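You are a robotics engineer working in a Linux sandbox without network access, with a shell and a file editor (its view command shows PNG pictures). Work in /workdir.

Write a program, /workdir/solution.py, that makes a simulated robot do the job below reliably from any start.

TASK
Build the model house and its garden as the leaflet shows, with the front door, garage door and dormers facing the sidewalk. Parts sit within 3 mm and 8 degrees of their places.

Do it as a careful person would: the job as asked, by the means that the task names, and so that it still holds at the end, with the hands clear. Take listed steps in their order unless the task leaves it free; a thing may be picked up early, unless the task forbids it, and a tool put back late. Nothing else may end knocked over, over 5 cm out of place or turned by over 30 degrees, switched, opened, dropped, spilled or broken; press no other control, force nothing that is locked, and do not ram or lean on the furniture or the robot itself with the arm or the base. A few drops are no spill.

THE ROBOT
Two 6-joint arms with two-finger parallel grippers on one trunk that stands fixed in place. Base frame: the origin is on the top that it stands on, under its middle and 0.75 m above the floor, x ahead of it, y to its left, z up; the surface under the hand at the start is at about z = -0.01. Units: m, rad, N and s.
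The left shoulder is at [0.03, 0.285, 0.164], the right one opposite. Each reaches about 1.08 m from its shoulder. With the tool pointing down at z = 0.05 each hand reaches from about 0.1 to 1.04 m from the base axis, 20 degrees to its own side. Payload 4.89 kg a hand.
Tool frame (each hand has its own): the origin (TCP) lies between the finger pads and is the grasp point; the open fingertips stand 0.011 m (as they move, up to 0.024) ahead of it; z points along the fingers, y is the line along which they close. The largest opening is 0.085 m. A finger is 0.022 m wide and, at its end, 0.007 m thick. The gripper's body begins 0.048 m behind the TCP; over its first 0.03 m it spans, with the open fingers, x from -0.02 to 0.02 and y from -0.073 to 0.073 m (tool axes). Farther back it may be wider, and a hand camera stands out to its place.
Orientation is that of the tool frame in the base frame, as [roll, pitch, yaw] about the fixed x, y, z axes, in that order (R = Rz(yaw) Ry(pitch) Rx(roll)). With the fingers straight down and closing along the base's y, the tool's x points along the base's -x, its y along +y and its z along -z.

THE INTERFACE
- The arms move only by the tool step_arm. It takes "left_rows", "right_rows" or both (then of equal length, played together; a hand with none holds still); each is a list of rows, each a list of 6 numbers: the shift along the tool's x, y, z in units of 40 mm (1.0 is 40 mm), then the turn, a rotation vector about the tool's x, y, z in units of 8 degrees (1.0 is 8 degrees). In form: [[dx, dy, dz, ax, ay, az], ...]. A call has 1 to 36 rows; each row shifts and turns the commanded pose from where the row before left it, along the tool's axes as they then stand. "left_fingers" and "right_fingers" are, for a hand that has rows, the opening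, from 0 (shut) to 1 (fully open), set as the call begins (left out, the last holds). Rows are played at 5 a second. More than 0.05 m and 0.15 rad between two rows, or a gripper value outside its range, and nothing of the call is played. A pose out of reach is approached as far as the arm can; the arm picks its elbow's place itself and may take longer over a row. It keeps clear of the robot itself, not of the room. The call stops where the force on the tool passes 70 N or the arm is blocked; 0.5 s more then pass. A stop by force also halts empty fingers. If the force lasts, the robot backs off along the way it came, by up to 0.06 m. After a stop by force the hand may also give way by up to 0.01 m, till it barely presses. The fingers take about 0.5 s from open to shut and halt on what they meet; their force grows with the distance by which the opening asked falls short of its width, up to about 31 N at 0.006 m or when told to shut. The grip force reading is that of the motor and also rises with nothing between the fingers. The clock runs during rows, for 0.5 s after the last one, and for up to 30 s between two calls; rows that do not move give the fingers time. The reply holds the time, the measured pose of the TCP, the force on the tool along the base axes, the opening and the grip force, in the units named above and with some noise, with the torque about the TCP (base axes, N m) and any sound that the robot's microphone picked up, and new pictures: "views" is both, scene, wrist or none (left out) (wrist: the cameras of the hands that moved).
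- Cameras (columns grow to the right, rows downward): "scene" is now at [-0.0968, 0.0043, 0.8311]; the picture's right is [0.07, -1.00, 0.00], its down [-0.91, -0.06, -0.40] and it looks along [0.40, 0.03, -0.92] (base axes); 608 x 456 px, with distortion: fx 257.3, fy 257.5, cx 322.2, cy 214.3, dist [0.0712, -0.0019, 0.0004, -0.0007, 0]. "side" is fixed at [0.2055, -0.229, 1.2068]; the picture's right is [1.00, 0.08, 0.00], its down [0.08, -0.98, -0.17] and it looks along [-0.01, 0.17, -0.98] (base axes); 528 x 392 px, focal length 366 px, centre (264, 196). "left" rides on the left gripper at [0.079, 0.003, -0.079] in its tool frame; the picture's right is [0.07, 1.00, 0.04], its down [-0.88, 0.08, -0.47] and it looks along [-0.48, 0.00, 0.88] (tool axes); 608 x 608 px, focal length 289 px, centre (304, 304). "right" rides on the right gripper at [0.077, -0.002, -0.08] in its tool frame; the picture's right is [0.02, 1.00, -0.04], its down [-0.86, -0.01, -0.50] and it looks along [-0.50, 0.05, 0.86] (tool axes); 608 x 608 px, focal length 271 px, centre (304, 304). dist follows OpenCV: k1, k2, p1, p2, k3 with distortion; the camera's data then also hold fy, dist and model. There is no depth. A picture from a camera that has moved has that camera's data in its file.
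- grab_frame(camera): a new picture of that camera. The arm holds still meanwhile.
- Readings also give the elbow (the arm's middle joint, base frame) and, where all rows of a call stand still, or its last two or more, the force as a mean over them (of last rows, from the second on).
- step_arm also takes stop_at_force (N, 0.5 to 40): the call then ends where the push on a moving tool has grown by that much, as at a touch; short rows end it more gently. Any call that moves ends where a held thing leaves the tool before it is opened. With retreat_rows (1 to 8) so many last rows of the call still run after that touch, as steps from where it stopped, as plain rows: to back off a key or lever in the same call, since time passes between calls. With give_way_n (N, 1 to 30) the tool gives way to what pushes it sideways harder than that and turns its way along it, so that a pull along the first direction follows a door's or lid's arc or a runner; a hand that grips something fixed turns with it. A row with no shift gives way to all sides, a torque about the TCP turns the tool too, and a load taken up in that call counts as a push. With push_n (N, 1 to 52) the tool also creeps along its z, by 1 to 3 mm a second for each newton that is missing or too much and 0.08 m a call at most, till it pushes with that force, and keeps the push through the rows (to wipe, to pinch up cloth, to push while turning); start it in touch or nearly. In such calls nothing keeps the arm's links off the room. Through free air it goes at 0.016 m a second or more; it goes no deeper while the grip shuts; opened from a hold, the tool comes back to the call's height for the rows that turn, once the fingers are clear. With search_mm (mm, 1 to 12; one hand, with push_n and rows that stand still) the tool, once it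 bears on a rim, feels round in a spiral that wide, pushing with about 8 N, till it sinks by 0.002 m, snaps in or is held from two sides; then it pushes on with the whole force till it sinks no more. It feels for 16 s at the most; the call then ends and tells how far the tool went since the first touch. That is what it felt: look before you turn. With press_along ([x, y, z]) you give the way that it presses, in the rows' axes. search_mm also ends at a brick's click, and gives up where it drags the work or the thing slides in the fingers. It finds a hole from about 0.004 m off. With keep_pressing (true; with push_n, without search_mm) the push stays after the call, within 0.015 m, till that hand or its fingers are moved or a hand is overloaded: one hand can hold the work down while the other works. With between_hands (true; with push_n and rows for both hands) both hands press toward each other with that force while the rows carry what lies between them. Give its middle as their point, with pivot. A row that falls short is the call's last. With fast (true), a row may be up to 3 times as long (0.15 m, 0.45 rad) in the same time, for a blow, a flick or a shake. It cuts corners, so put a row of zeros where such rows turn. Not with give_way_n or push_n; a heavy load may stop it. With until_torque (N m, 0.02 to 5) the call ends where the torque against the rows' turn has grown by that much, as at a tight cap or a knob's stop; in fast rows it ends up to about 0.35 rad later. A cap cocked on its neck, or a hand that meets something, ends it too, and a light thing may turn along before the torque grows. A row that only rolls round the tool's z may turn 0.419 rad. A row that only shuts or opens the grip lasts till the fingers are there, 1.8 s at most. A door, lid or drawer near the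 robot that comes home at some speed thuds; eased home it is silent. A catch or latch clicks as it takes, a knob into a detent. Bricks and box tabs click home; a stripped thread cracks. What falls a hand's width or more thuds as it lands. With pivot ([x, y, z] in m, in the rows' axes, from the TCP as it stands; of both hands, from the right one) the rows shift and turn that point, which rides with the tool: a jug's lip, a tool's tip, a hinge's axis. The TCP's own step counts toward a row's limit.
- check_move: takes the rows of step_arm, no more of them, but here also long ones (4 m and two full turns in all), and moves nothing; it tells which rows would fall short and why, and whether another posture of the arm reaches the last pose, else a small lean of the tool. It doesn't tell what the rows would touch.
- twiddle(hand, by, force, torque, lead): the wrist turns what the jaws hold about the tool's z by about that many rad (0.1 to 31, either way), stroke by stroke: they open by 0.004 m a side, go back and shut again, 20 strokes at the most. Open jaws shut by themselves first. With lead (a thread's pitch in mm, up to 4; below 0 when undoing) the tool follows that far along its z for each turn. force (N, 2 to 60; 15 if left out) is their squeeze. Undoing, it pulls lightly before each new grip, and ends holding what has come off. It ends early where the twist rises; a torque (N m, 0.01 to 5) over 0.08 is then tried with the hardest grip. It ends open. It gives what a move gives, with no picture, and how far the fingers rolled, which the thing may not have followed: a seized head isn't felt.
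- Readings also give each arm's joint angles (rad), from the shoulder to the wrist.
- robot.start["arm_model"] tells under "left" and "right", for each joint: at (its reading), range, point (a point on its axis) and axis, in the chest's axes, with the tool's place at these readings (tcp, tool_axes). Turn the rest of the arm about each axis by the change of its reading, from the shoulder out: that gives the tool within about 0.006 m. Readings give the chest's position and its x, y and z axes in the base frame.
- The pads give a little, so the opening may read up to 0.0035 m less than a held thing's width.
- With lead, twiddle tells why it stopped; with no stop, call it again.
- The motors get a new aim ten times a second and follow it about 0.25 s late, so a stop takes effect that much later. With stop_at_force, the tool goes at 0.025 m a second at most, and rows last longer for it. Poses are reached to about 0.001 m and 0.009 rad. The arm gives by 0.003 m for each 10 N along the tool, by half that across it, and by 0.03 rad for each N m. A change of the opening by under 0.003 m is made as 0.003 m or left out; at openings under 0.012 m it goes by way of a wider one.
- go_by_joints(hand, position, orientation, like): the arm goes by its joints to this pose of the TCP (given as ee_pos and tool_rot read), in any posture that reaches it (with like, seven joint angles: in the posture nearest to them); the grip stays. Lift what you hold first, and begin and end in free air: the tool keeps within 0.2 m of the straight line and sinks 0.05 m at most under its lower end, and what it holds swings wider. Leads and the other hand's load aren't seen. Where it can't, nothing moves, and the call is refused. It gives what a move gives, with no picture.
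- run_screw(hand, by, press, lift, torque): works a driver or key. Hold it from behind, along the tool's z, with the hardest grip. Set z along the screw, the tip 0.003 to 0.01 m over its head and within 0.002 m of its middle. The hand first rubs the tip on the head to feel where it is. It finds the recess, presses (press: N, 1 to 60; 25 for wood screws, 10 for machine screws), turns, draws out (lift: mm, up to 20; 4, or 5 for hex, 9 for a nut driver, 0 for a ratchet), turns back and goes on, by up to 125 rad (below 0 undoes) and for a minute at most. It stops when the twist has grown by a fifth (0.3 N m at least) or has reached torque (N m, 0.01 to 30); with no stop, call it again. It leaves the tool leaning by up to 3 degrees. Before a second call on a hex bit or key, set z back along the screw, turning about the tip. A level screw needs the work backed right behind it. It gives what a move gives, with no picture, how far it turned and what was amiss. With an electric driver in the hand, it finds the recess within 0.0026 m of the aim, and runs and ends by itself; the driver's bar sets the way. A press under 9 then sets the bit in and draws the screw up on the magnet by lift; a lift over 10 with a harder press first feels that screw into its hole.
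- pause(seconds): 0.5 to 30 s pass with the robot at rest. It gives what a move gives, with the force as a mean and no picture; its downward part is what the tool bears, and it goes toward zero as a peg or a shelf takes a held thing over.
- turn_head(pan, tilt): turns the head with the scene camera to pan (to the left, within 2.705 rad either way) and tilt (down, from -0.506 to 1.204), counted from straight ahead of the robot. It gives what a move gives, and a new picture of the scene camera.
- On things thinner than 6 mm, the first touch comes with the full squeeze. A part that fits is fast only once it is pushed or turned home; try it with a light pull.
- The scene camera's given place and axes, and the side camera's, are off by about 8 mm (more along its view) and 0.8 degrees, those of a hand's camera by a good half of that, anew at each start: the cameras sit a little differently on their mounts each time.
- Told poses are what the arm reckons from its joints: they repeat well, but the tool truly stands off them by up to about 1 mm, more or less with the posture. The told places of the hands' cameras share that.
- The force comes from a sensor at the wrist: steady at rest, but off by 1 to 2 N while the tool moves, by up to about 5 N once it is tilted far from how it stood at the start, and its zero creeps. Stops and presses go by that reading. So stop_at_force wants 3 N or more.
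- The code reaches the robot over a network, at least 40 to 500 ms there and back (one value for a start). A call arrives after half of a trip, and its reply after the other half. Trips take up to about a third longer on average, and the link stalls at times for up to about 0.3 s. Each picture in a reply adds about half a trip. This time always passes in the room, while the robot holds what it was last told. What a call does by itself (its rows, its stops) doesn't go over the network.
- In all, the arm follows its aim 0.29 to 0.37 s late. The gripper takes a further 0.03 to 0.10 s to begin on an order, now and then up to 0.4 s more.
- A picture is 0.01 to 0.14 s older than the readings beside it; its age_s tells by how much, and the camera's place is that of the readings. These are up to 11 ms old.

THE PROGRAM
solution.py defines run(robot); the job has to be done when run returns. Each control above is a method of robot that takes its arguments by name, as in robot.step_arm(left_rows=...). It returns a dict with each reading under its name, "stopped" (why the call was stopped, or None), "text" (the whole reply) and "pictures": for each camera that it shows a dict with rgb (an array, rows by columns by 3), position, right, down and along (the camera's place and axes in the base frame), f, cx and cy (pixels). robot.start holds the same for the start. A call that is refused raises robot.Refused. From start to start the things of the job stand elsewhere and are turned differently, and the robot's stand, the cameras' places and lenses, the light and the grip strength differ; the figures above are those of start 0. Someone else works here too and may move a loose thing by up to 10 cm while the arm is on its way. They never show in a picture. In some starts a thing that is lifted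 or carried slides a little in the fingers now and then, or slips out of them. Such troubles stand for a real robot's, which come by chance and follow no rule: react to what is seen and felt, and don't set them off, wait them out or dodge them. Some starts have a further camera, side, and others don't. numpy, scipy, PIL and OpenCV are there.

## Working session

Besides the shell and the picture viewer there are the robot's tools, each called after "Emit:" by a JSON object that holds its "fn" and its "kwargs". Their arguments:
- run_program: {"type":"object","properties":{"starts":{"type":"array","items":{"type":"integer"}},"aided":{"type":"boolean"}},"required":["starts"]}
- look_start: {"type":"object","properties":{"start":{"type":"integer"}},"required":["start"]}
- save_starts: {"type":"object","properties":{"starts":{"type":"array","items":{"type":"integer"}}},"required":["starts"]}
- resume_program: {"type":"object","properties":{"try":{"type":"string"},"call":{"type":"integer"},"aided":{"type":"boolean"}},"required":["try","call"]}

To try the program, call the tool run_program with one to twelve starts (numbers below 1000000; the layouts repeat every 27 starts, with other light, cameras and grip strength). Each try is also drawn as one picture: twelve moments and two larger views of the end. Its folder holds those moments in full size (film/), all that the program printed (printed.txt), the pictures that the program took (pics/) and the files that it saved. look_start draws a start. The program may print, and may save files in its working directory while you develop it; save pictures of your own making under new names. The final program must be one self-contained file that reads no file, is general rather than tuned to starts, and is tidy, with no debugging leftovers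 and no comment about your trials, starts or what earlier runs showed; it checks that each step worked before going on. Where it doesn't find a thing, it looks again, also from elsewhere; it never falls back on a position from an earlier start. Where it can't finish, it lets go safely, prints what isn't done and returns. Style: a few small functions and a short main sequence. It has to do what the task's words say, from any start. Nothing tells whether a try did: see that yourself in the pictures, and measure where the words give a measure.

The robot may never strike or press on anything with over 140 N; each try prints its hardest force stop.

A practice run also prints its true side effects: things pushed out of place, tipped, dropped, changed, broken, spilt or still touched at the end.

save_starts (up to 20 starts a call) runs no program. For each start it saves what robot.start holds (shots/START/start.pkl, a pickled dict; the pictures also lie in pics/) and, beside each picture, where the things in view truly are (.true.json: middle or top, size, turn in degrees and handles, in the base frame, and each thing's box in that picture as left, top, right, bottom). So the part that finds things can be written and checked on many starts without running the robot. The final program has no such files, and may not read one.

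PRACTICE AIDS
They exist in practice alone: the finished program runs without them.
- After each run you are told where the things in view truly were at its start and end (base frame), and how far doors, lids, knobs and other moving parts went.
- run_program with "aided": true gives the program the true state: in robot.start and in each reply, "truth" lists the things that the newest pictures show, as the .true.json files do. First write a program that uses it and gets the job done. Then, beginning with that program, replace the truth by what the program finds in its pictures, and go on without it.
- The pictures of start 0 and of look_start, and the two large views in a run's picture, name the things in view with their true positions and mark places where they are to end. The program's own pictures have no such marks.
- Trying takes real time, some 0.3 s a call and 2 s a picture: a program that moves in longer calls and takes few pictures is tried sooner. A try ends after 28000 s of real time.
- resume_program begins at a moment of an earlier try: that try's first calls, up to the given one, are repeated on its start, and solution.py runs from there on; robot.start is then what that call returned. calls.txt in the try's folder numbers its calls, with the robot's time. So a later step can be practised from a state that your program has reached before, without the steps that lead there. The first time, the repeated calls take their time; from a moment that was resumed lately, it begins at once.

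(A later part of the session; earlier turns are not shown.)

View /workdir/view/scenes0.png

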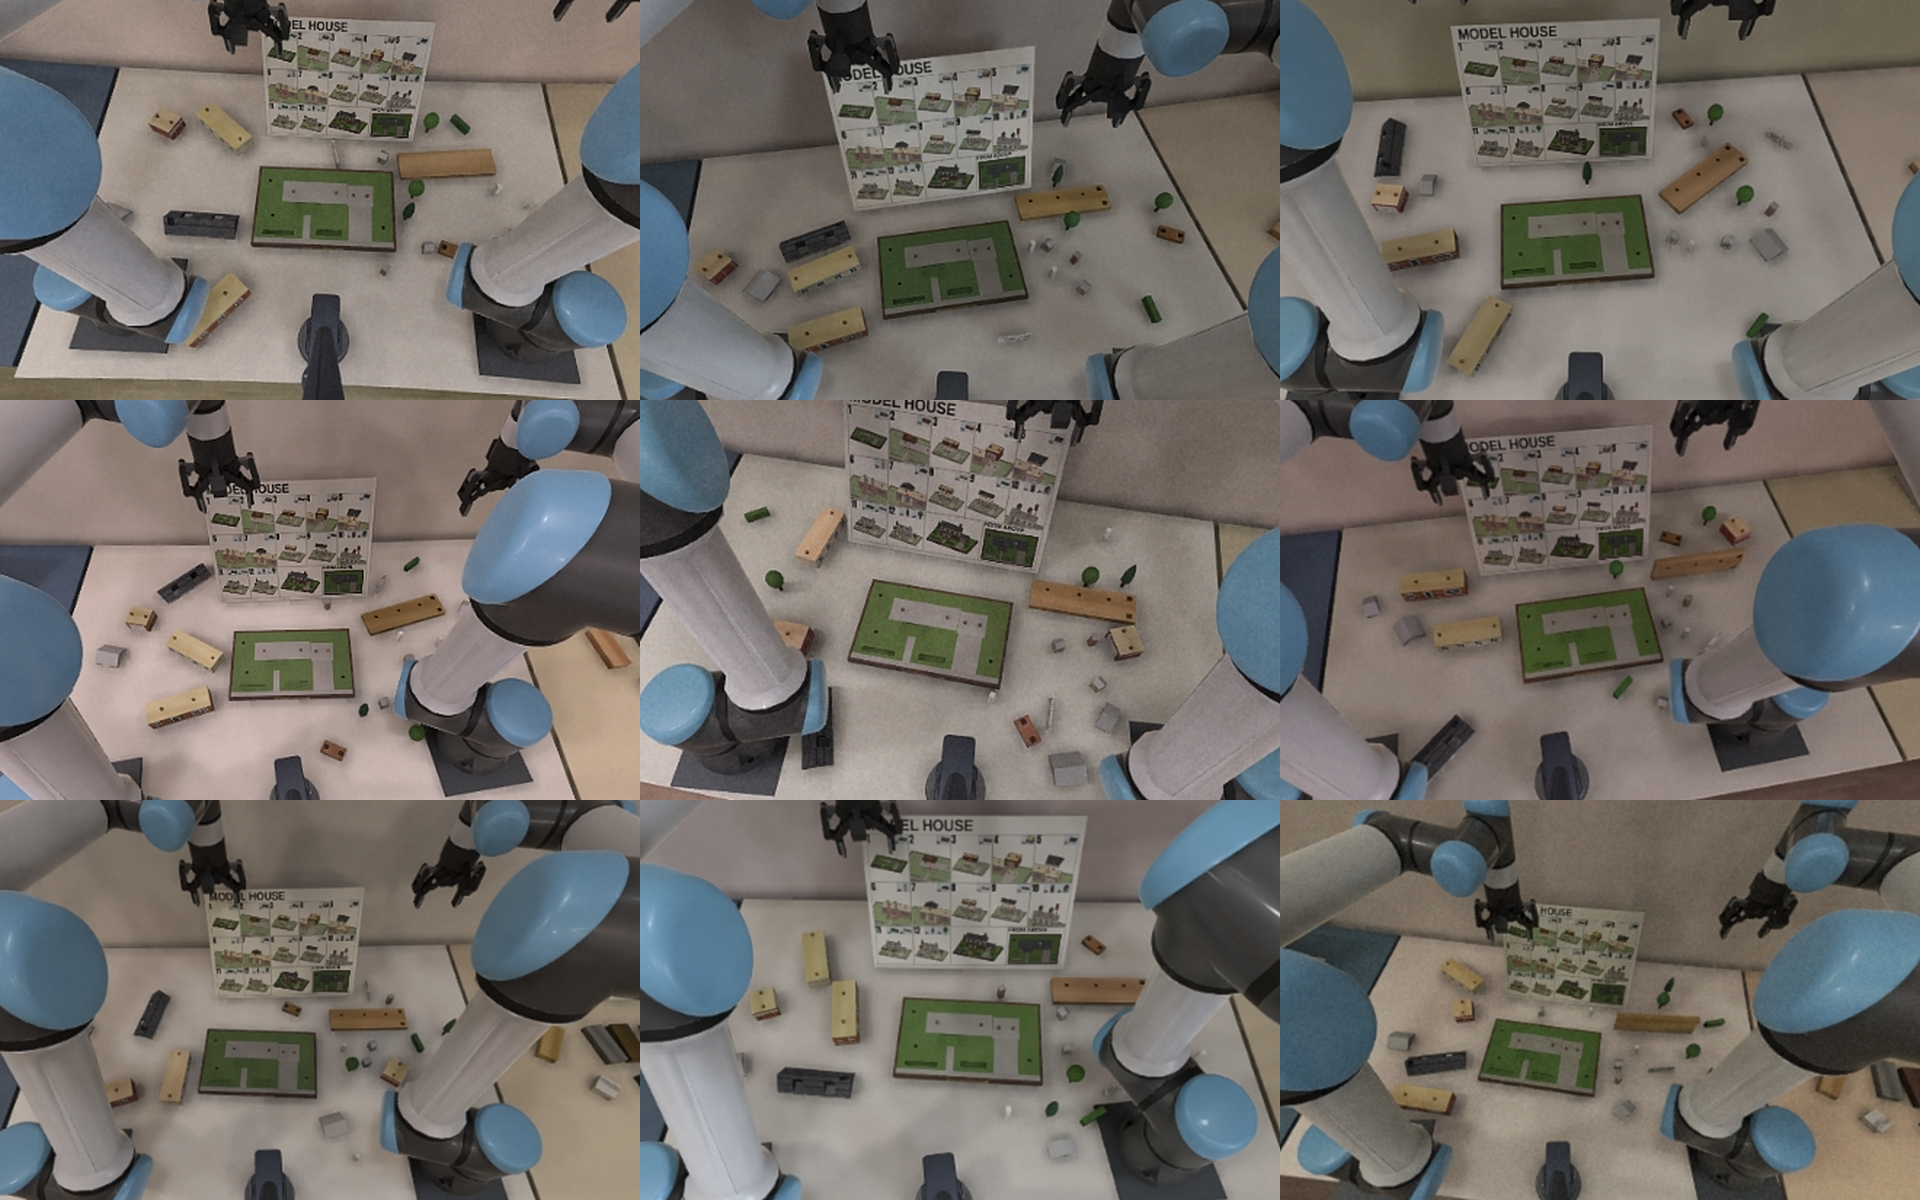

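View /workdir/view/scenes1.png

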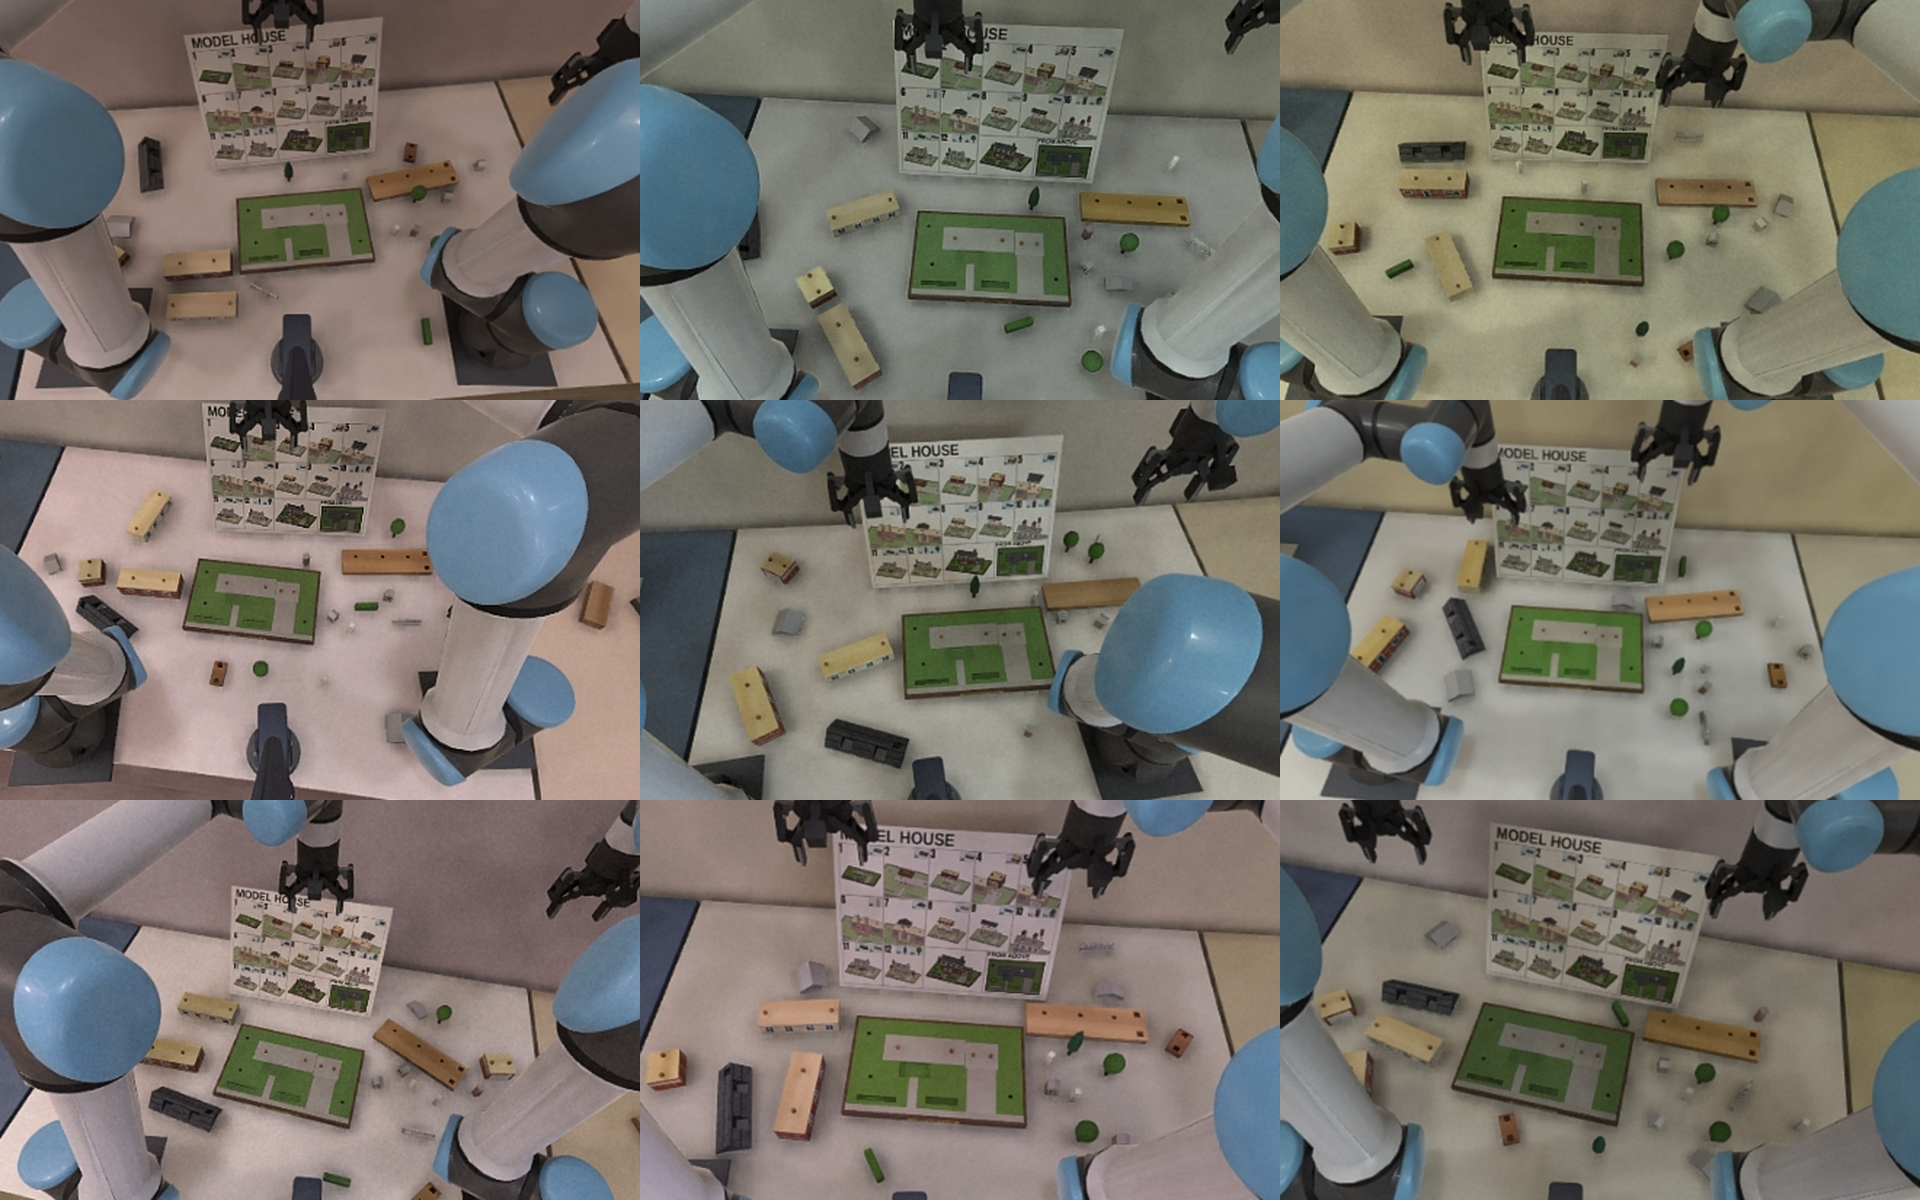

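View /workdir/view/scenes2.png

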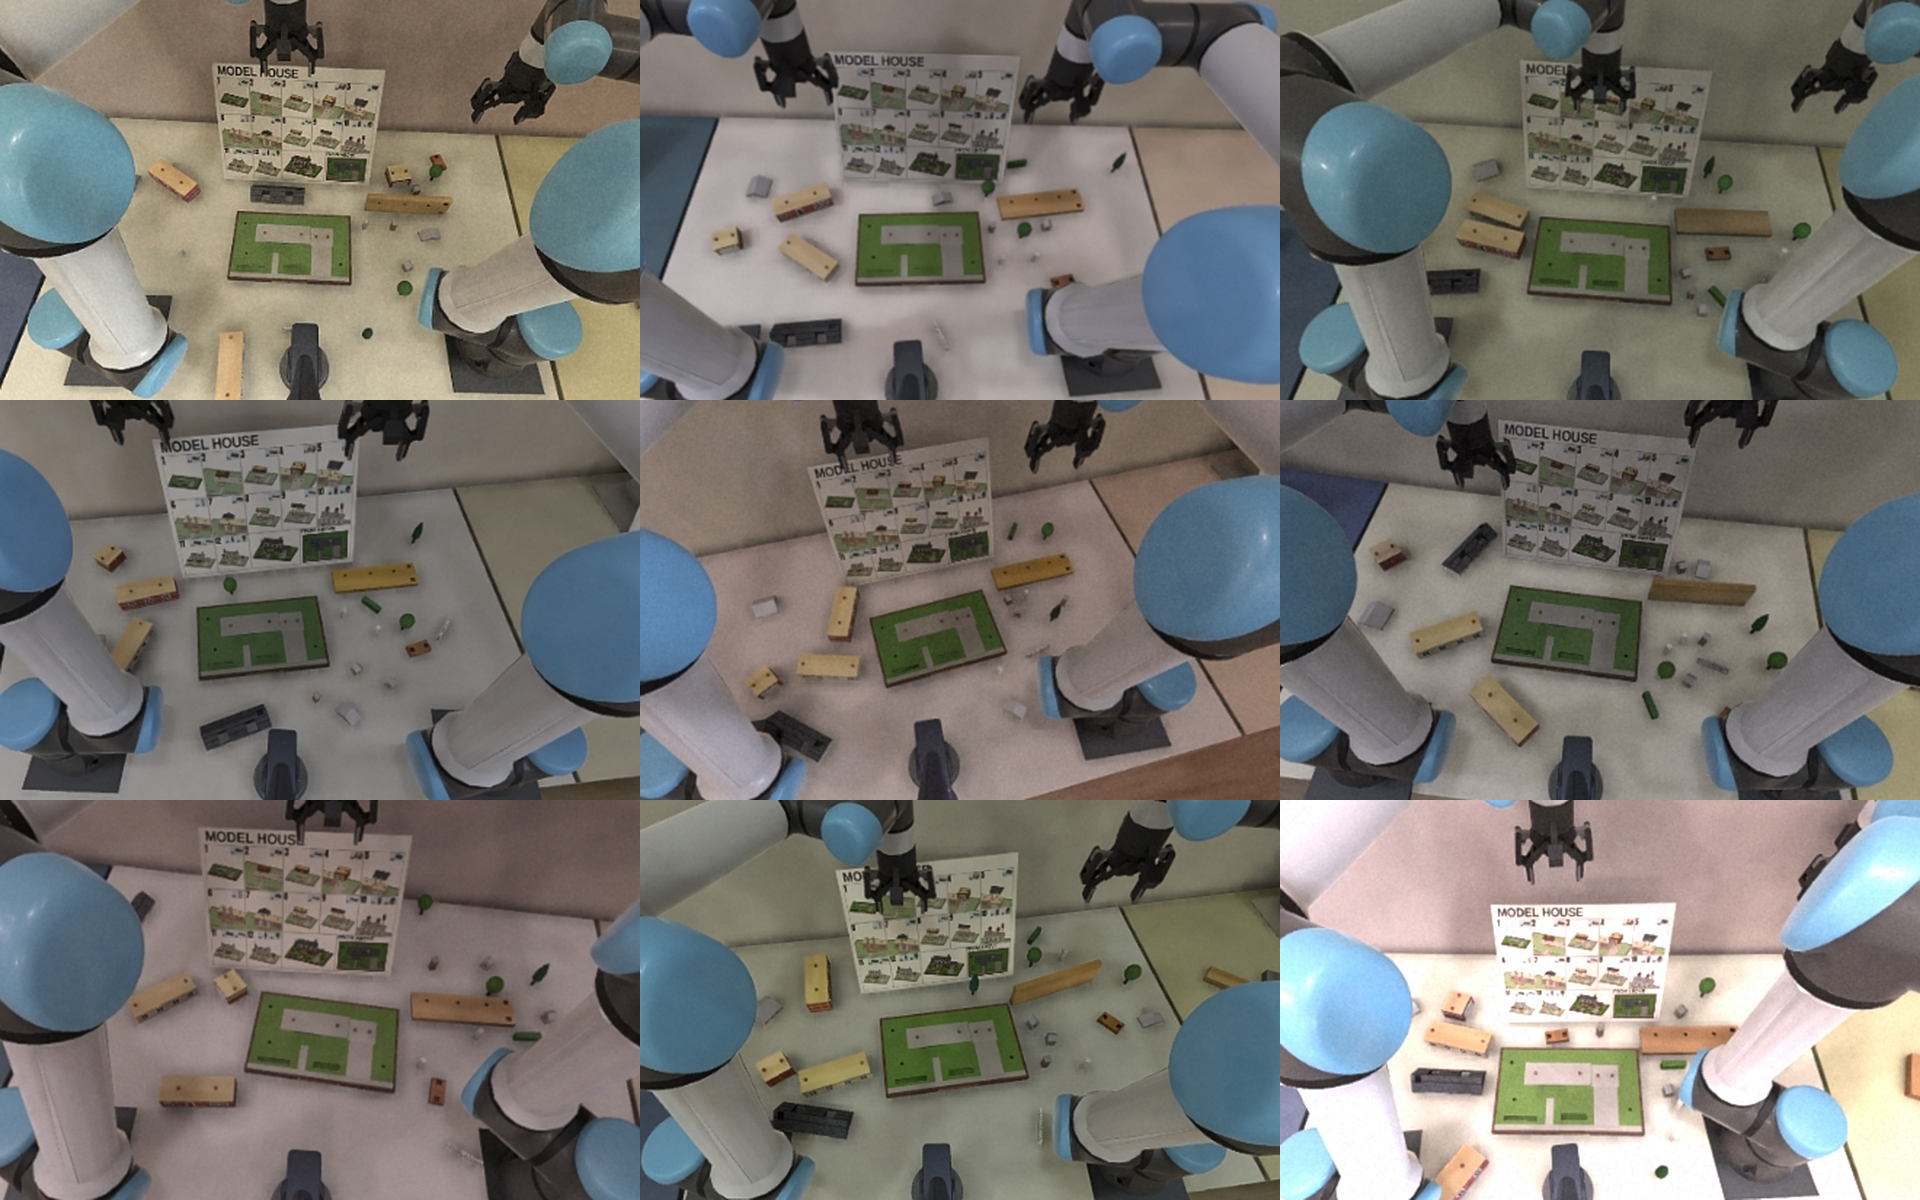

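```bash
cd /workdir && cat > dev/util.py <<'EOF'
import json, glob, numpy as np, os, pickle, cv2
from PIL import Image
def load(path):
    d=json.load(open(path.replace('.png','.json')))
    for k in ('position','right','down','along'): d[k]=np.array(d[k])
    d['rgb']=np.array(Image.open(path).convert('RGB'))
    return d
def ray(p,u,v):
    x,y=(u-p['cx'])/p['f'],(v-p['cy'])/p.get('fy',p['f'])
    if 'dist' in p:
        K=np.array([[p['f'],0,p['cx']],[0,p['fy'],p['cy']],[0,0,1]])
        x,y=cv2.undistortPoints(np.array([[[u,v]]],float),K,np.array(p['dist']))[0,0]
    d=p['right']*x+p['down']*y+p['along']
    return d/np.linalg.norm(d)
def tri(obs):
    A=np.zeros((3,3));b=np.zeros(3)
    for p,u,v in obs:
        d=ray(p,u,v);M=np.eye(3)-np.outer(d,d);A+=M;b+=M@p['position']
    return np.linalg.solve(A,b)
def onz(p,u,v,z):
    d=ray(p,u,v);return p['position']+d*(z-p['position'][2])/d[2]
def sheet(ims,cols,path,size=None):
    ims=[Image.fromarray(i) if isinstance(i,np.ndarray) else (Image.open(i) if isinstance(i,str) else i) for i in ims]
    if size: ims=[i.resize(size,Image.LANCZOS) for i in ims]
    w=max(i.width for i in ims);h=max(i.height for i in ims)
    W=Image.new('RGB',(cols*w,-(-len(ims)//cols)*h))
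    for k,i in enumerate(ims): W.paste(i,((k%cols)*w,(k//cols)*h))
    W.save(path)
EOF
cd dev && python3 -c "
from util import *
L,R,S,D=[load(f'../shots/0/pics/000_{c}.png') for c in ('left','right','scene','side')]
print(tri([(L,296,492),(D,437,126),(S,283,72)]))
print(tri([(R,557,352),(D,440,253),(S,399,74)]))
print(tri([(R,461,168),(S,388,156)]))
print(tri([(L,310,210),(S,286,152)]))
import pickle
for s in range(32):
    d=pickle.load(open(f'../shots/{s}/start.pkl','rb'))
    P=d['pictures']
    print(s,d['left_ee_pos'],d['right_ee_pos'],d['left_tool_rot'],[ (c,P[c]['f'],P[c]['rgb'].shape[:2],'dist' in P[c]) for c in ('left','right','scene')],P['scene']['position'],d['arm_model']['left']['point'][0])
"
```

```text
[0.66508146 0.18377862 0.22557314]
[ 0.67282937 -0.18514291  0.22407841]
[ 0.52766887 -0.20944746  0.00237221]
[0.51109998 0.1813294  0.01957254]
0 [0.5322, 0.1768, 0.26] [0.5809, -0.4435, 0.3271] [3.141, 0.0, -3.142] [('left', 289.3, (608, 608), False), ('right', 271.1, (608, 608), False), ('scene', 257.3, (456, 608), True)] [-0.0968  0.0043  0.8311] [0.06, 0.42, 0.0]
1 [0.5294, 0.1865, 0.3271] [0.5067, -0.2403, 0.2819] [-3.14, 0.002, -3.141] [('left', 247.4, (608, 608), False), ('right', 261.6, (608, 608), False), ('scene', 272.0, (456, 608), True)] [-0.0898  0.0034  0.837 ] [0.06, 0.42, 0.0]
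2 [0.6665, 0.2798, 0.2908] [0.5271, -0.1899, 0.3361] [-3.14, 0.002, 3.138] [('left', 282.3, (608, 608), False), ('right', 233.2, (608, 608), False), ('scene', 309.6, (456, 608), True)] [-0.0919  0.0014  0.835 ] [0.06, 0.42, 0.0]
3 [0.5595, 0.0396, 0.3135] [0.5134, -0.5254, 0.2544] [3.141, -0.002, -3.142] [('left', 247.0, (608, 608), False), ('right', 240.0, (608, 608), False), ('scene', 249.3, (456, 608), True)] [-0.0922 -0.0124  0.8357] [0.06, 0.42, 0.0]
4 [0.6519, 0.4195, 0.2911] [0.5514, -0.1022, 0.3093] [-3.14, 0.0, 3.14] [('left', 230.3, (608, 608), False), ('right', 261.2, (608, 608), False), ('scene', 298.7, (456, 608), True)] [-0.0952  0.0059  0.8325] [0.06, 0.42, 0.0]
5 [0.5511, 0.1054, 0.2464] [0.4996, -0.3662, 0.339] [3.142, 0.0, -3.142] [('left', 262.5, (608, 608), False), ('right', 253.4, (608, 608), False), ('scene', 271.7, (456, 608), True)] [-0.0949 -0.0132  0.8335] [0.06, 0.42, 0.0]
6 [0.6387, 0.1062, 0.2527] [0.6304, -0.4325, 0.2379] [-3.141, 0.0, -3.14] [('left', 281.7, (608, 608), False), ('right', 284.0, (608, 608), False), ('scene', 237.3, (456, 608), True)] [-0.0896 -0.0028  0.8371] [0.06, 0.42, 0.0]
7 [0.6554, 0.076, 0.2556] [0.3384, -0.7256, 0.2667] [-3.141, 0.0, -3.142] [('left', 229.3, (608, 608), False), ('right', 270.7, (608, 608), False), ('scene', 295.4, (456, 608), True)] [-0.0923 -0.0088  0.8351] [0.06, 0.42, 0.0]
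8 [0.5485, 0.117, 0.2647] [0.5564, -0.4637, 0.2567] [-3.14, 0.0, 3.142] [('left', 250.6, (608, 608), False), ('right', 239.1, (608, 608), False), ('scene', 218.3, (456, 608), True)] [-8.900e-02 -7.000e-04  8.376e-01] [0.06, 0.42, 0.0]
9 [0.561, 0.0235, 0.3155] [0.4636, -0.5471, 0.2496] [-3.142, 0.002, -3.14] [('left', 232.6, (608, 608), False), ('right', 250.2, (608, 608), False), ('scene', 260.7, (456, 608), True)] [-9.520e-02 -3.000e-04  8.322e-01] [0.06, 0.42, 0.0]
10 [0.5563, 0.0734, 0.2951] [0.6094, -0.4709, 0.3125] [-3.141, 0.0, 3.141] [('left', 255.0, (608, 608), False), ('right', 232.5, (608, 608), False), ('scene', 312.6, (456, 608), True)] [-0.0906  0.0052  0.8363] [0.06, 0.42, 0.0]
11 [0.5462, 0.1294, 0.3086] [0.5109, -0.2325, 0.2522] [3.141, 0.0, 3.14] [('left', 265.0, (608, 608), False), ('right', 289.5, (608, 608), False), ('scene', 292.1, (456, 608), True)] [-0.0939  0.002   0.8333] [0.06, 0.42, 0.0]
12 [0.4439, 0.4912, 0.3385] [0.5608, -0.0095, 0.2555] [3.14, 0.0, 3.142] [('left', 241.2, (608, 608), False), ('right', 239.1, (608, 608), False), ('scene', 272.1, (456, 608), True)] [-0.0978 -0.002   0.8302] [0.06, 0.42, 0.0]
13 [0.4747, 0.0263, 0.2868] [0.4184, -0.4793, 0.3131] [-3.14, 0.0, -3.142] [('left', 278.8, (608, 608), False), ('right', 259.3, (608, 608), False), ('scene', 278.4, (456, 608), True)] [-0.093  -0.0107  0.8347] [0.06, 0.42, 0.0]
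14 [0.5118, 0.2304, 0.2393] [0.5494, -0.1146, 0.3419] [-3.141, 0.002, 3.141] [('left', 263.9, (608, 608), False), ('right', 233.4, (608, 608), False), ('scene', 258.1, (456, 608), True)] [-0.0901  0.0066  0.8368] [0.06, 0.42, 0.0]
15 [0.5608, 0.0229, 0.3313] [0.5967, -0.513, 0.3211] [-3.141, 0.0, 3.141] [('left', 279.1, (608, 608), False), ('right', 274.9, (608, 608), False), ('scene', 259.9, (456, 608), True)] [-0.0852  0.0054  0.8416] [0.06, 0.42, 0.0]
16 [0.5487, 0.1166, 0.3288] [0.4991, -0.2565, 0.3056] [3.142, 0.0, 3.14] [('left', 241.5, (608, 608), False), ('right', 274.4, (608, 608), False), ('scene', 324.5, (456, 608), True)] [-0.0908 -0.0014  0.8359] [0.06, 0.42, 0.0]
17 [0.6233, 0.3399, 0.2639] [0.5135, -0.2824, 0.2642] [-3.142, 0.0, 3.141] [('left', 254.7, (608, 608), False), ('right', 263.2, (608, 608), False), ('scene', 312.2, (456, 608), True)] [-0.0894  0.0036  0.8373] [0.06, 0.42, 0.0]
18 [0.5593, 0.0463, 0.3111] [0.5082, -0.4189, 0.2366] [3.141, 0.0, 3.141] [('left', 262.0, (608, 608), False), ('right', 257.9, (608, 608), False), ('scene', 238.7, (456, 608), True)] [-0.093   0.0011  0.834 ] [0.06, 0.42, 0.0]
19 [0.5341, 0.1716, 0.2694] [0.4612, -0.3195, 0.2611] [3.142, 0.0, 3.141] [('left', 240.7, (608, 608), False), ('right', 239.1, (608, 608), False), ('scene', 259.3, (456, 608), True)] [-0.0939 -0.0056  0.8335] [0.06, 0.42, 0.0]
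20 [0.561, 0.011, 0.2549] [0.5947, -0.4692, 0.2433] [3.14, 0.0, 3.142] [('left', 267.1, (608, 608), False), ('right', 239.9, (608, 608), False), ('scene', 260.2, (456, 608), True)] [-0.0893  0.004   0.8374] [0.06, 0.42, 0.0]
21 [0.6156, 0.3118, 0.293] [0.5409, -0.1485, 0.3366] [3.142, 0.0, -3.141] [('left', 279.4, (608, 608), False), ('right', 258.3, (608, 608), False), ('scene', 269.2, (456, 608), True)] [-0.0931  0.0031  0.834 ] [0.06, 0.42, 0.0]
22 [0.5598, 0.0381, 0.3069] [0.5245, -0.3461, 0.2778] [3.141, 0.0, -3.141] [('left', 274.7, (608, 608), False), ('right', 249.3, (608, 608), False), ('scene', 249.7, (456, 608), True)] [-0.0957 -0.01    0.8325] [0.06, 0.42, 0.0]
23 [0.5664, 0.2196, 0.2464] [0.5913, -0.2439, 0.3393] [3.142, 0.003, 3.141] [('left', 262.1, (608, 608), False), ('right', 246.5, (608, 608), False), ('scene', 264.2, (456, 608), True)] [-0.0911  0.0019  0.8358] [0.06, 0.42, 0.0]
24 [0.5611, -0.0125, 0.3079] [0.4741, -0.6261, 0.304] [-3.141, 0.0, 3.141] [('left', 231.0, (608, 608), False), ('right', 249.2, (608, 608), False), ('scene', 308.6, (456, 608), True)] [-0.0902  0.0038  0.8367] [0.06, 0.42, 0.0]
25 [0.5571, 0.0662, 0.2539] [0.5023, -0.352, 0.3244] [-3.141, 0.0, 3.14] [('left', 275.9, (608, 608), False), ('right', 256.2, (608, 608), False), ('scene', 252.3, (456, 608), True)] [-0.09   -0.0013  0.8367] [0.06, 0.42, 0.0]
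26 [0.5604, -0.0228, 0.3289] [0.5336, -0.5999, 0.2457] [-3.141, 0.0, 3.142] [('left', 244.8, (608, 608), False), ('right', 239.4, (608, 608), False), ('scene', 253.9, (456, 608), True)] [-0.0917 -0.0042  0.8353] [0.06, 0.42, 0.0]
27 [0.5507, 0.1083, 0.3335] [0.5688, -0.4308, 0.2544] [3.142, 0.0, -3.14] [('left', 241.4, (608, 608), False), ('right', 256.4, (608, 608), False), ('scene', 319.8, (456, 608), True)] [-0.0968  0.0044  0.8311] [0.06, 0.42, 0.0]
28 [0.5439, 0.138, 0.3053] [0.4901, -0.2735, 0.3013] [3.142, -0.004, 3.138] [('left', 275.3, (608, 608), False), ('right', 272.7, (608, 608), False), ('scene', 282.6, (456, 608), True)] [-0.0906  0.0067  0.8364] [0.06, 0.42, 0.0]
29 [0.5041, 0.2461, 0.2498] [0.5425, -0.1424, 0.2524] [3.141, 0.0, 3.14] [('left', 252.6, (608, 608), False), ('right', 233.5, (608, 608), False), ('scene', 275.6, (456, 608), True)] [-9.220e-02  5.000e-04  8.348e-01] [0.06, 0.42, 0.0]
30 [0.475, -0.0038, 0.2772] [0.546, -0.4864, 0.2681] [-3.141, 0.0, -3.14] [('left', 263.6, (608, 608), False), ('right', 274.3, (608, 608), False), ('scene', 300.7, (456, 608), True)] [-0.091  -0.0058  0.836 ] [0.06, 0.42, 0.0]
31 [0.5868, 0.4378, 0.2586] [0.5515, -0.1031, 0.3098] [3.141, 0.002, -3.141] [('left', 263.2, (608, 608), False), ('right', 236.1, (608, 608), False), ('scene', 314.1, (456, 608), True)] [-0.0958  0.004   0.8318] [0.06, 0.42, 0.0]
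```

```bash
cd /workdir && cat > dev/explore_base.py <<'EOF'
import numpy as np, time, pickle
from scipy.spatial.transform import Rotation as Rot
DOWN=np.diag([-1.,1.,-1.])
def Rz(a): return Rot.from_rotvec([0,0,a]).as_matrix()
def Ry(a): return Rot.from_rotvec([0,a,0]).as_matrix()
def Rx(a): return Rot.from_rotvec([a,0,0]).as_matrix()
rad=np.radians
class Bot:
    def __init__(s,robot): s.r=robot; s.o=robot.start; s.log=[]
    def pose(s,h): return np.array(s.o[h+'_ee_pos']),Rot.from_euler('xyz',s.o[h+'_tool_rot']).as_matrix()
    def rows(s,h,p,R,step=.04,turn=.13):
        p0,R0=s.pose(h);rv=Rot.from_matrix(R0.T@R).as_rotvec();p=np.array(p)
        n=int(max(1,np.ceil(np.linalg.norm(p-p0)/step),np.ceil(np.linalg.norm(rv)/turn)))
        out=[];Rc=R0
        for i in range(n):
            out.append([*(Rc.T@(p-p0)/n/.04),*(rv/n/rad(8))]);Rc=Rc@Rot.from_rotvec(rv/n).as_matrix()
        return [[float(x) for x in r] for r in out]
    def move(s,h,p,R=None,fingers=None,step=.04,**kw):
        if R is None: R=s.pose(h)[1]
        rows=s.rows(h,p,R,step)
        for i in range(0,len(rows),36):
            a={h+'_rows':rows[i:i+36]}
            if fingers is not None: a[h+'_fingers']=fingers
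            s.o=s.r.step_arm(**a,**kw)
        q,Q=s.pose(h)
        print(h,'t',s.o['time'],'to',np.round(p,4),'err',np.round((q-p)*1000,1),np.round(Rot.from_matrix(Q@R.T).as_rotvec(),4),s.o['stopped'],s.o[h+'_joint angles'],s.o[h+'_force'])
    def grab(s,h):
        o=s.r.grab_frame(camera=h);s.log.append(o);return o
EOF
cat dev/explore_base.py > solution.py; cat >> solution.py <<'EOF'
def run(robot):
    b=Bot(robot)
    h='left'
    print(dir(robot))
    n=np.array([-.815,0,.58]);up=np.array([.58,0,.815]);o=np.array([.51,0,0.])
    R=Ry(-rad(38))@DOWN
    cam=np.array([.079,0,-.079])
    b.move(h,[.42,.15,.33],DOWN)
    print(b.o['text'])
    for u,ys in ((.22,(.12,0,-.12)),(.14,(-.12,0,.12)),(.08,(.12,0,-.12))):
        for y in ys:
            c=o+up*u+n*.17+[0,y,0]
            b.move(h,c-R@cam,R);g=b.grab(h)
    print(g['text'],g.keys())
    b.move(h,[.35,.0,.25],DOWN);b.grab(h)
    b.move(h,[.35,.0,.15],DOWN);b.grab(h)
    c=robot.check_move(left_rows=[[0,0,0,0,0,45]]);print(c)
    c=robot.check_move(left_rows=[[0,0,0,0,0,-10]]);print(c)
    c=robot.check_move(left_rows=[[1,0,0,0,0,0]]*12);print(c)
    t=time.time();a=np.random.rand(1000,1000);a@a;print(time.time()-t)
    import os;print(os.cpu_count())
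    pickle.dump(b.log,open('log.pkl','wb'))
EOF
```

```text
(no output)
```

Emit:
{"fn": "run_program", "kwargs": {"starts": [0], "aided": true}}

```text
start 0: the program ran to its end; ended at 33 s after 26 calls; force stops 0; side effects: none; picture: runs/003_start0/film.png
truly, at the start (base frame, m): brick ground floor middle [0.048, 0.241, 0.015], turned 140.0 degrees; upper floor middle [0.522, 0.295, 0.01], turned 49.0 degrees; main roof middle [0.247, 0.305, 0.009], turned 90.0 degrees; dormer middle [0.465, -0.126, 0.007], turned -26.0 degrees; dormer middle [0.222, -0.229, 0.007], turned -176.0 degrees; chimney middle [0.16, -0.129, 0.01], turned 148.0 degrees; brick garage middle [0.522, 0.446, 0.012], turned 66.0 degrees; garage roof middle [0.253, 0.517, 0.004], turned -107.0 degrees; porch deck middle [0.221, -0.288, -0.003], turned -108.0 degrees; porch roof middle [0.257, -0.441, 0.001], turned 174.0 degrees; porch column middle [0.35, -0.48, 0.012], turned -49.0 degrees; porch column middle [0.383, -0.402, 0.012], turned 7.0 degrees; round model tree middle [0.361, -0.2, 0.024], turned -34.0 degrees; round model tree middle [0.562, -0.245, 0.024], turned -120.0 degrees; model cypress middle [0.299, -0.182, 0.036], turned 148.0 degrees; model hedge middle [0.585, -0.332, 0.002], turned 39.0 degrees
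truly, at the end (base frame, m): brick ground floor middle [0.048, 0.241, 0.015], turned 140.0 degrees; upper floor middle [0.522, 0.295, 0.01], turned 49.0 degrees; main roof middle [0.247, 0.305, 0.009], turned 90.0 degrees; dormer middle [0.465, -0.126, 0.007], turned -26.0 degrees; dormer middle [0.222, -0.229, 0.007], turned -176.0 degrees; chimney middle [0.16, -0.129, 0.01], turned 148.0 degrees; brick garage middle [0.522, 0.446, 0.012], turned 66.0 degrees; garage roof middle [0.253, 0.517, 0.004], turned -107.0 degrees; porch deck middle [0.221, -0.288, -0.003], turned -108.0 degrees; porch roof middle [0.257, -0.441, 0.001], turned 174.0 degrees; porch column middle [0.35, -0.48, 0.012], turned -49.0 degrees; porch column middle [0.383, -0.402, 0.012], turned 7.0 degrees; round model tree middle [0.361, -0.2, 0.024], turned -34.0 degrees; round model tree middle [0.562, -0.245, 0.024], turned -120.0 degrees; model cypress middle [0.299, -0.182, 0.036], turned 148.0 degrees; model hedge middle [0.585, -0.332, 0.002], turned 39.0 degrees
and 0.0 rad; no clear posture reaches the last pose from here; it does with the tool turned by [-0.262, 0.0, 0.0] rad about the base axes)", 'truth': [{'name': 'brick ground floor', 'centre': [0.048, 0.241, 0.015], 'size': [0.158, 0.057, 0.049], 'yaw': 140.0, 'tilt': 0, 'foot_top_z': [-0.01, 0.039]}, {'name': 'upper floor', 'centre': [0.522, 0.295, 0.01], 'size': [0.158, 0.057, 0.04], 'yaw': 49.0, 'tilt': 0, 'foot_top_z': [-0.01, 0.031]}, {'name': 'main roof', 'centre': [0.247, 0.305, 0.009], 'size': [0.165, 0.062, 0.038], 'yaw': 90.0, 'tilt': 0, 'foot_top_z': [-0.01, 0.028]}, {'name': 'dormer', 'centre': [0.465, -0.126, 0.007], 'size': [0.023, 0.021, 0.034], 'yaw': -26.0, 'tilt': 0, 'foot_top_z': [-0.01, 0.024]}, {'name': 'dormer',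 'centre': [0.222, -0.229, 0.007], 'size': [0.023, 0.021, 0.034], 'yaw': -176.0, 'tilt': 0, 'foot_top_z': [-0.01, 0.024]}, {'name': 'chimney', 'centre': [0.16, -0.129, 0.01], 'size': [0.017, 0.017, 0.039], 'yaw': 148.0, 'tilt': 0, 'foot_top_z': [-0.01, 0.029]}, {'name': 'brick garage', 'centre': [0.522, 0.446, 0.012], 'size': [0.063, 0.057, 0.042], 'yaw': 66.0, 'tilt': 0, 'foot_top_z': [-0.01, 0.033]}, {'name': 'garage roof', 'centre': [0.253, 0.517, 0.004], 'size': [0.063, 0.061, 0.027], 'yaw': -107.0, 'tilt': 0, 'foot_top_z': [-0.01, 0.018]}, {'name': 'porch deck', 'centre': [0.221, -0.288, -0.003], 'size': [0.059, 0.032, 0.014], 'yaw': -108.0, 'tilt': 0, 'foot_top_z': [-0.01, 0.004]}, {'name': 'porch roof', 'centre': [0.257, -0.441, 0.001], 'size': [0.059, 0.032, 0.021], 'yaw': 174.0, 'tilt': 0, 'foot_top_z': [-0.01, 0.012]}, {'name': 'porch column', 'centre': [0.35, -0.48, 0.012], 'size': [0.012, 0.012, 0.042], 'yaw': -49.0, 'tilt': 0, 'foot_top_z': [-0.01, 0.033]}, {'name': 'porch column', 'centre': [0.383, -0.402, 0.012], 'size': [0.012, 0.012, 0.042], 'yaw': 7.0, 'tilt': 0, 'foot_top_z': [-0.01, 0.033]}, {'name': 'round model tree', 'centre': [0.361, -0.2, 0.024], 'size': [0.038, 0.038, 0.068], 'yaw': -34.0, 'tilt': 0, 'foot_top_z': [-0.01, 0.058]}, {'name': 'round model tree', 'centre': [0.562, -0.245, 0.024], 'size': [0.038, 0.038, 0.068], 'yaw': -120.0, 'tilt': 0, 'foot_top_z': [-0.01, 0.058]}, {'name': 'model cypress', 'centre': [0.299, -0.182, 0.036], 'size': [0.023, 0.023, 0.091], 'yaw': 148.0, 'tilt': 0, 'foot_top_z': [-0.01, 0.081]}, {'name': 'model hedge', 'centre': [0.585, -0.332, 0.002], 'size': [0.059, 0.015, 0.022], 'yaw': 39.0, 'tilt': 0, 'foot_top_z': [-0.01, 0.013]}], 'pictures': {}}
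0.04188728332519531
2
```

```bash
cd /workdir && ls runs/003_start0 runs/003_start0/pics | head -60; cut -c1-420 runs/003_start0/printed.txt; head -5 runs/003_start0/calls.txt | cut -c1-300
```

```text
runs/003_start0:
calls.txt
film
film.png
log.pkl
pics
printed.txt
solution.py

runs/003_start0/pics:
000_left.json
000_left.png
000_right.json
000_right.png
000_scene.json
000_scene.png
000_side.json
000_side.png
003_left.json
003_left.png
006_left.json
006_left.png
008_left.json
008_left.png
010_left.json
010_left.png
013_left.json
013_left.png
015_left.json
015_left.png
018_left.json
018_left.png
020_left.json
020_left.png
023_left.json
023_left.png
025_left.json
025_left.png
028_left.json
028_left.png
['Refused', '__class__', '__copy__', '__deepcopy__', '__delattr__', '__dict__', '__dir__', '__doc__', '__eq__', '__firstlineno__', '__format__', '__ge__', '__getattr__', '__getattribute__', '__getstate__', '__gt__', '__hash__', '__init__', '__init_subclass__', '__le__', '__lt__', '__module__', '__ne__', '__new__', '__reduce__', '__reduce_ex__', '__repr__', '__setattr__', '__sizeof__', '__static_attributes__', '__str_
left t 1.8 to [0.42 0.15 0.33] err [ 0.2  0.3 -0.1] [ 0.0006 -0.002  -0.0004] None [0.34, -0.147, 0.0, 1.751, 1.604, 1.571, 0.342] [0.0, 0.1, -0.2]
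time: 1.8
left_ee_pos: [0.4202, 0.1503, 0.3299]
left_tool_rot: [3.141, 0.002, -3.142]
left_force: [0.0, 0.1, -0.2]
left_wrist_torque: [0.0, 0.0, -0.01]
left_width: 0.0852
left_grip_force: 0.0
left_joint angles: [0.34, -0.147, 0.0, 1.751, 1.604, 1.571, 0.342]
left_elbow: [-0.0009, 0.4339, 0.584]
right_ee_pos: [0.5809, -0.4434, 0.327]
right_tool_rot: [3.141, 0.002, -3.141]
right_force: [0.0, -0.1, -0.1]
right_wrist_torque: [0.01, -0.01, 0.01]
right_width: 0.0852
right_grip_force: 0.1
right_joint angles: [-0.305, 0.028, 0.0, 1.592, 1.623, 1.571, -0.304]
right_elbow: [0.0741, -0.4169, 0.589]
left joints allow a turn about the tool's z of: [3.316, -2.618]
chest position: [0.0, -0.0, 0.164]
chest axes: [[1.0, 0.0, 0.0], [0.0, 1.0, 0.0], [0.0, 0.0, 1.0]]
head pan, tilt: [0.068, 1.157]
left t 4.2 to [0.6099 0.12   0.2643] err [-0.3  0.2 -0.1] [-0.0028  0.0032  0.0014] None [0.37, 0.136, 0.0, 1.936, 2.698, 1.792, 0.298] [0.2, 0.0, 0.3]
left t 6.9 to [0.6099 0.     0.2643] err [ 0.9 -0.2 -0.1] [-0.0013  0.0022  0.0026] None [0.576, 0.307, 0.0, 1.709, 2.595, 1.911, 0.475] [0.2, 0.3, 0.0]
left t 9.5 to [ 0.6099 -0.12    0.2643] err [-0.8 -0.4 -0.4] [ 0.0028 -0.0038 -0.0044] None [0.733, 0.499, 0.0, 1.419, 2.449, 1.997, 0.611] [0.3, 0.6, -0.3]
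left t 11.8 to [ 0.5635 -0.12    0.1991] err [ 0.5  0.2 -0.1] [ 0.0013 -0.0018  0.0046] None [0.782, 0.504, 0.0, 1.588, 2.597, 2.025, 0.667] [0.0, 0.2, -0.1]
left t 14.3 to [0.5635 0.     0.1991] err [ 0.1 -0.1  0. ] [-0.0044  0.0002  0.0001] None [0.621, 0.316, 0.0, 1.887, 2.772, 1.936, 0.517] [0.1, 0.1, 0.0]
left t 17.0 to [0.5635 0.12   0.1991] err [ 0.3 -0.5 -0.1] [ 0.0028  0.0002 -0.0014] None [0.41, 0.152, 0.0, 2.119, 2.892, 1.82, 0.328] [0.1, 0.3, 0.1]
left t 19.2 to [0.5287 0.12   0.1502] err [-0.1  0.4  0.3] [ 0.0044 -0.0018 -0.0001] None [0.443, 0.192, 0.0, 2.243, 3.049, 1.841, 0.356] [0.5, 0.0, 0.3]
left t 21.9 to [0.5287 0.     0.1502] err [-0.4  0.3  0.5] [-0.0028  0.0002  0.0014] None [0.663, 0.347, 0.0, 1.998, 2.899, 1.958, 0.555] [0.5, 0.0, 0.0]
left t 24.6 to [ 0.5287 -0.12    0.1502] err [ 0.1 -0.5  0.4] [-0.0013  0.0032  0.0026] None [0.82, 0.525, 0.0, 1.695, 2.705, 2.037, 0.705] [-0.2, -0.1, -0.2]
taken dict_keys(['stopped', 'text', 'taken', 'truth', 'pictures'])
left t 27.7 to [0.35 0.   0.25] err [0.5 0.9 0. ] [-0.0036 -0.005  -0.0056] None [0.7, 0.026, 0.0, 1.796, 1.827, 1.573, 0.695] [0.1, -0.2, -0.3]
left t 30.2 to [0.35 0.   0.15] err [-0.5  0.1  0.2] [0.0004 0.009  0.0036] None [0.698, 0.124, 0.0, 1.962, 2.077, 1.566, 0.702] [-0.1, 0.1, 0.6]
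{'stopped': None, 'text': 'left hand would fall short: row 1 (row 1: joint 6 at its end (1 is at the shoulder); short by 0.001 m and 2.513 rad; another posture of the arm reaches the last pose)', 'left hand would fall short': 'row 1 (row 1: joint 6 at its end (1 is at the shoulder); short by 0.001 m and 2.513 rad; another posture of the arm reaches the last pose)', 'truth': [{'name': 'brick ground floor', 'centre': [
{'stopped': None, 'text': 'every row is in reach', 'every row is in reach': '', 'truth': [{'name': 'brick ground floor', 'centre': [0.048, 0.241, 0.015], 'size': [0.158, 0.057, 0.049], 'yaw': 140.0, 'tilt': 0, 'foot_top_z': [-0.01, 0.039]}, {'name': 'upper floor', 'centre': [0.522, 0.295, 0.01], 'size': [0.158, 0.057, 0.04], 'yaw': 49.0, 'tilt': 0, 'foot_top_z': [-0.01, 0.031]}, {'name': 'main roof', 'centre': [0.247
{'stopped': None, 'text': "left hand would fall short: row 7, 8, 9, 10, 11, 12 (row 7: the arm would meet the robot's body; short by 0.009 m and 0.0 rad; no clear posture reaches the last pose from here; it does with the tool turned by [-0.262, 0.0, 0.0] rad about the base axes)", 'left hand would fall short': "row 7, 8, 9, 10, 11, 12 (row 7: the arm would meet the robot's body; short by 0.009 m and 0.0 rad; no clear
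0.04188728332519531
2
1 1.8 s step_arm
2 4.2 s step_arm
3 4.7 s grab_frame
4 6.9 s step_arm
5 7.3 s grab_frame
```

```bash
cd /workdir/dev && cat > leaf.py <<'EOF'
from util import *
n=np.array([-.815,0,.58]);up=np.array([.58,0,.815]);o=np.array([.51,0,0.])
fs=sorted(glob.glob('../runs/003_start0/pics/*_left.png'))[1:]
ims=[]
k=0
res=0.00025
out={}
for u,ys in ((.22,(.12,0,-.12)),(.14,(-.12,0,.12)),(.08,(.12,0,-.12))):
    for y in ys:
        p=load(fs[k]);k+=1
        U,Y=np.meshgrid(np.arange(u+.0,u-.11,-res),np.arange(y+.08,y-.08,-res),indexing='ij')
        P=o+U[...,None]*up+Y[...,None]*np.array([0,1,0])-p['position']
        z=P@p['along']
        out[(-u,-y)]=cv2.remap(p['rgb'],(P@p['right']/z*p['f']+p['cx']).astype('f4'),(P@p['down']/z*p['f']+p['cy']).astype('f4'),cv2.INTER_CUBIC)
sheet([out[k] for k in sorted(out)],3,'../view/leaf.png')
sheet(fs[-2:],2,'../view/a.png')
EOF
python3 leaf.py
```

```text
(no output)
```

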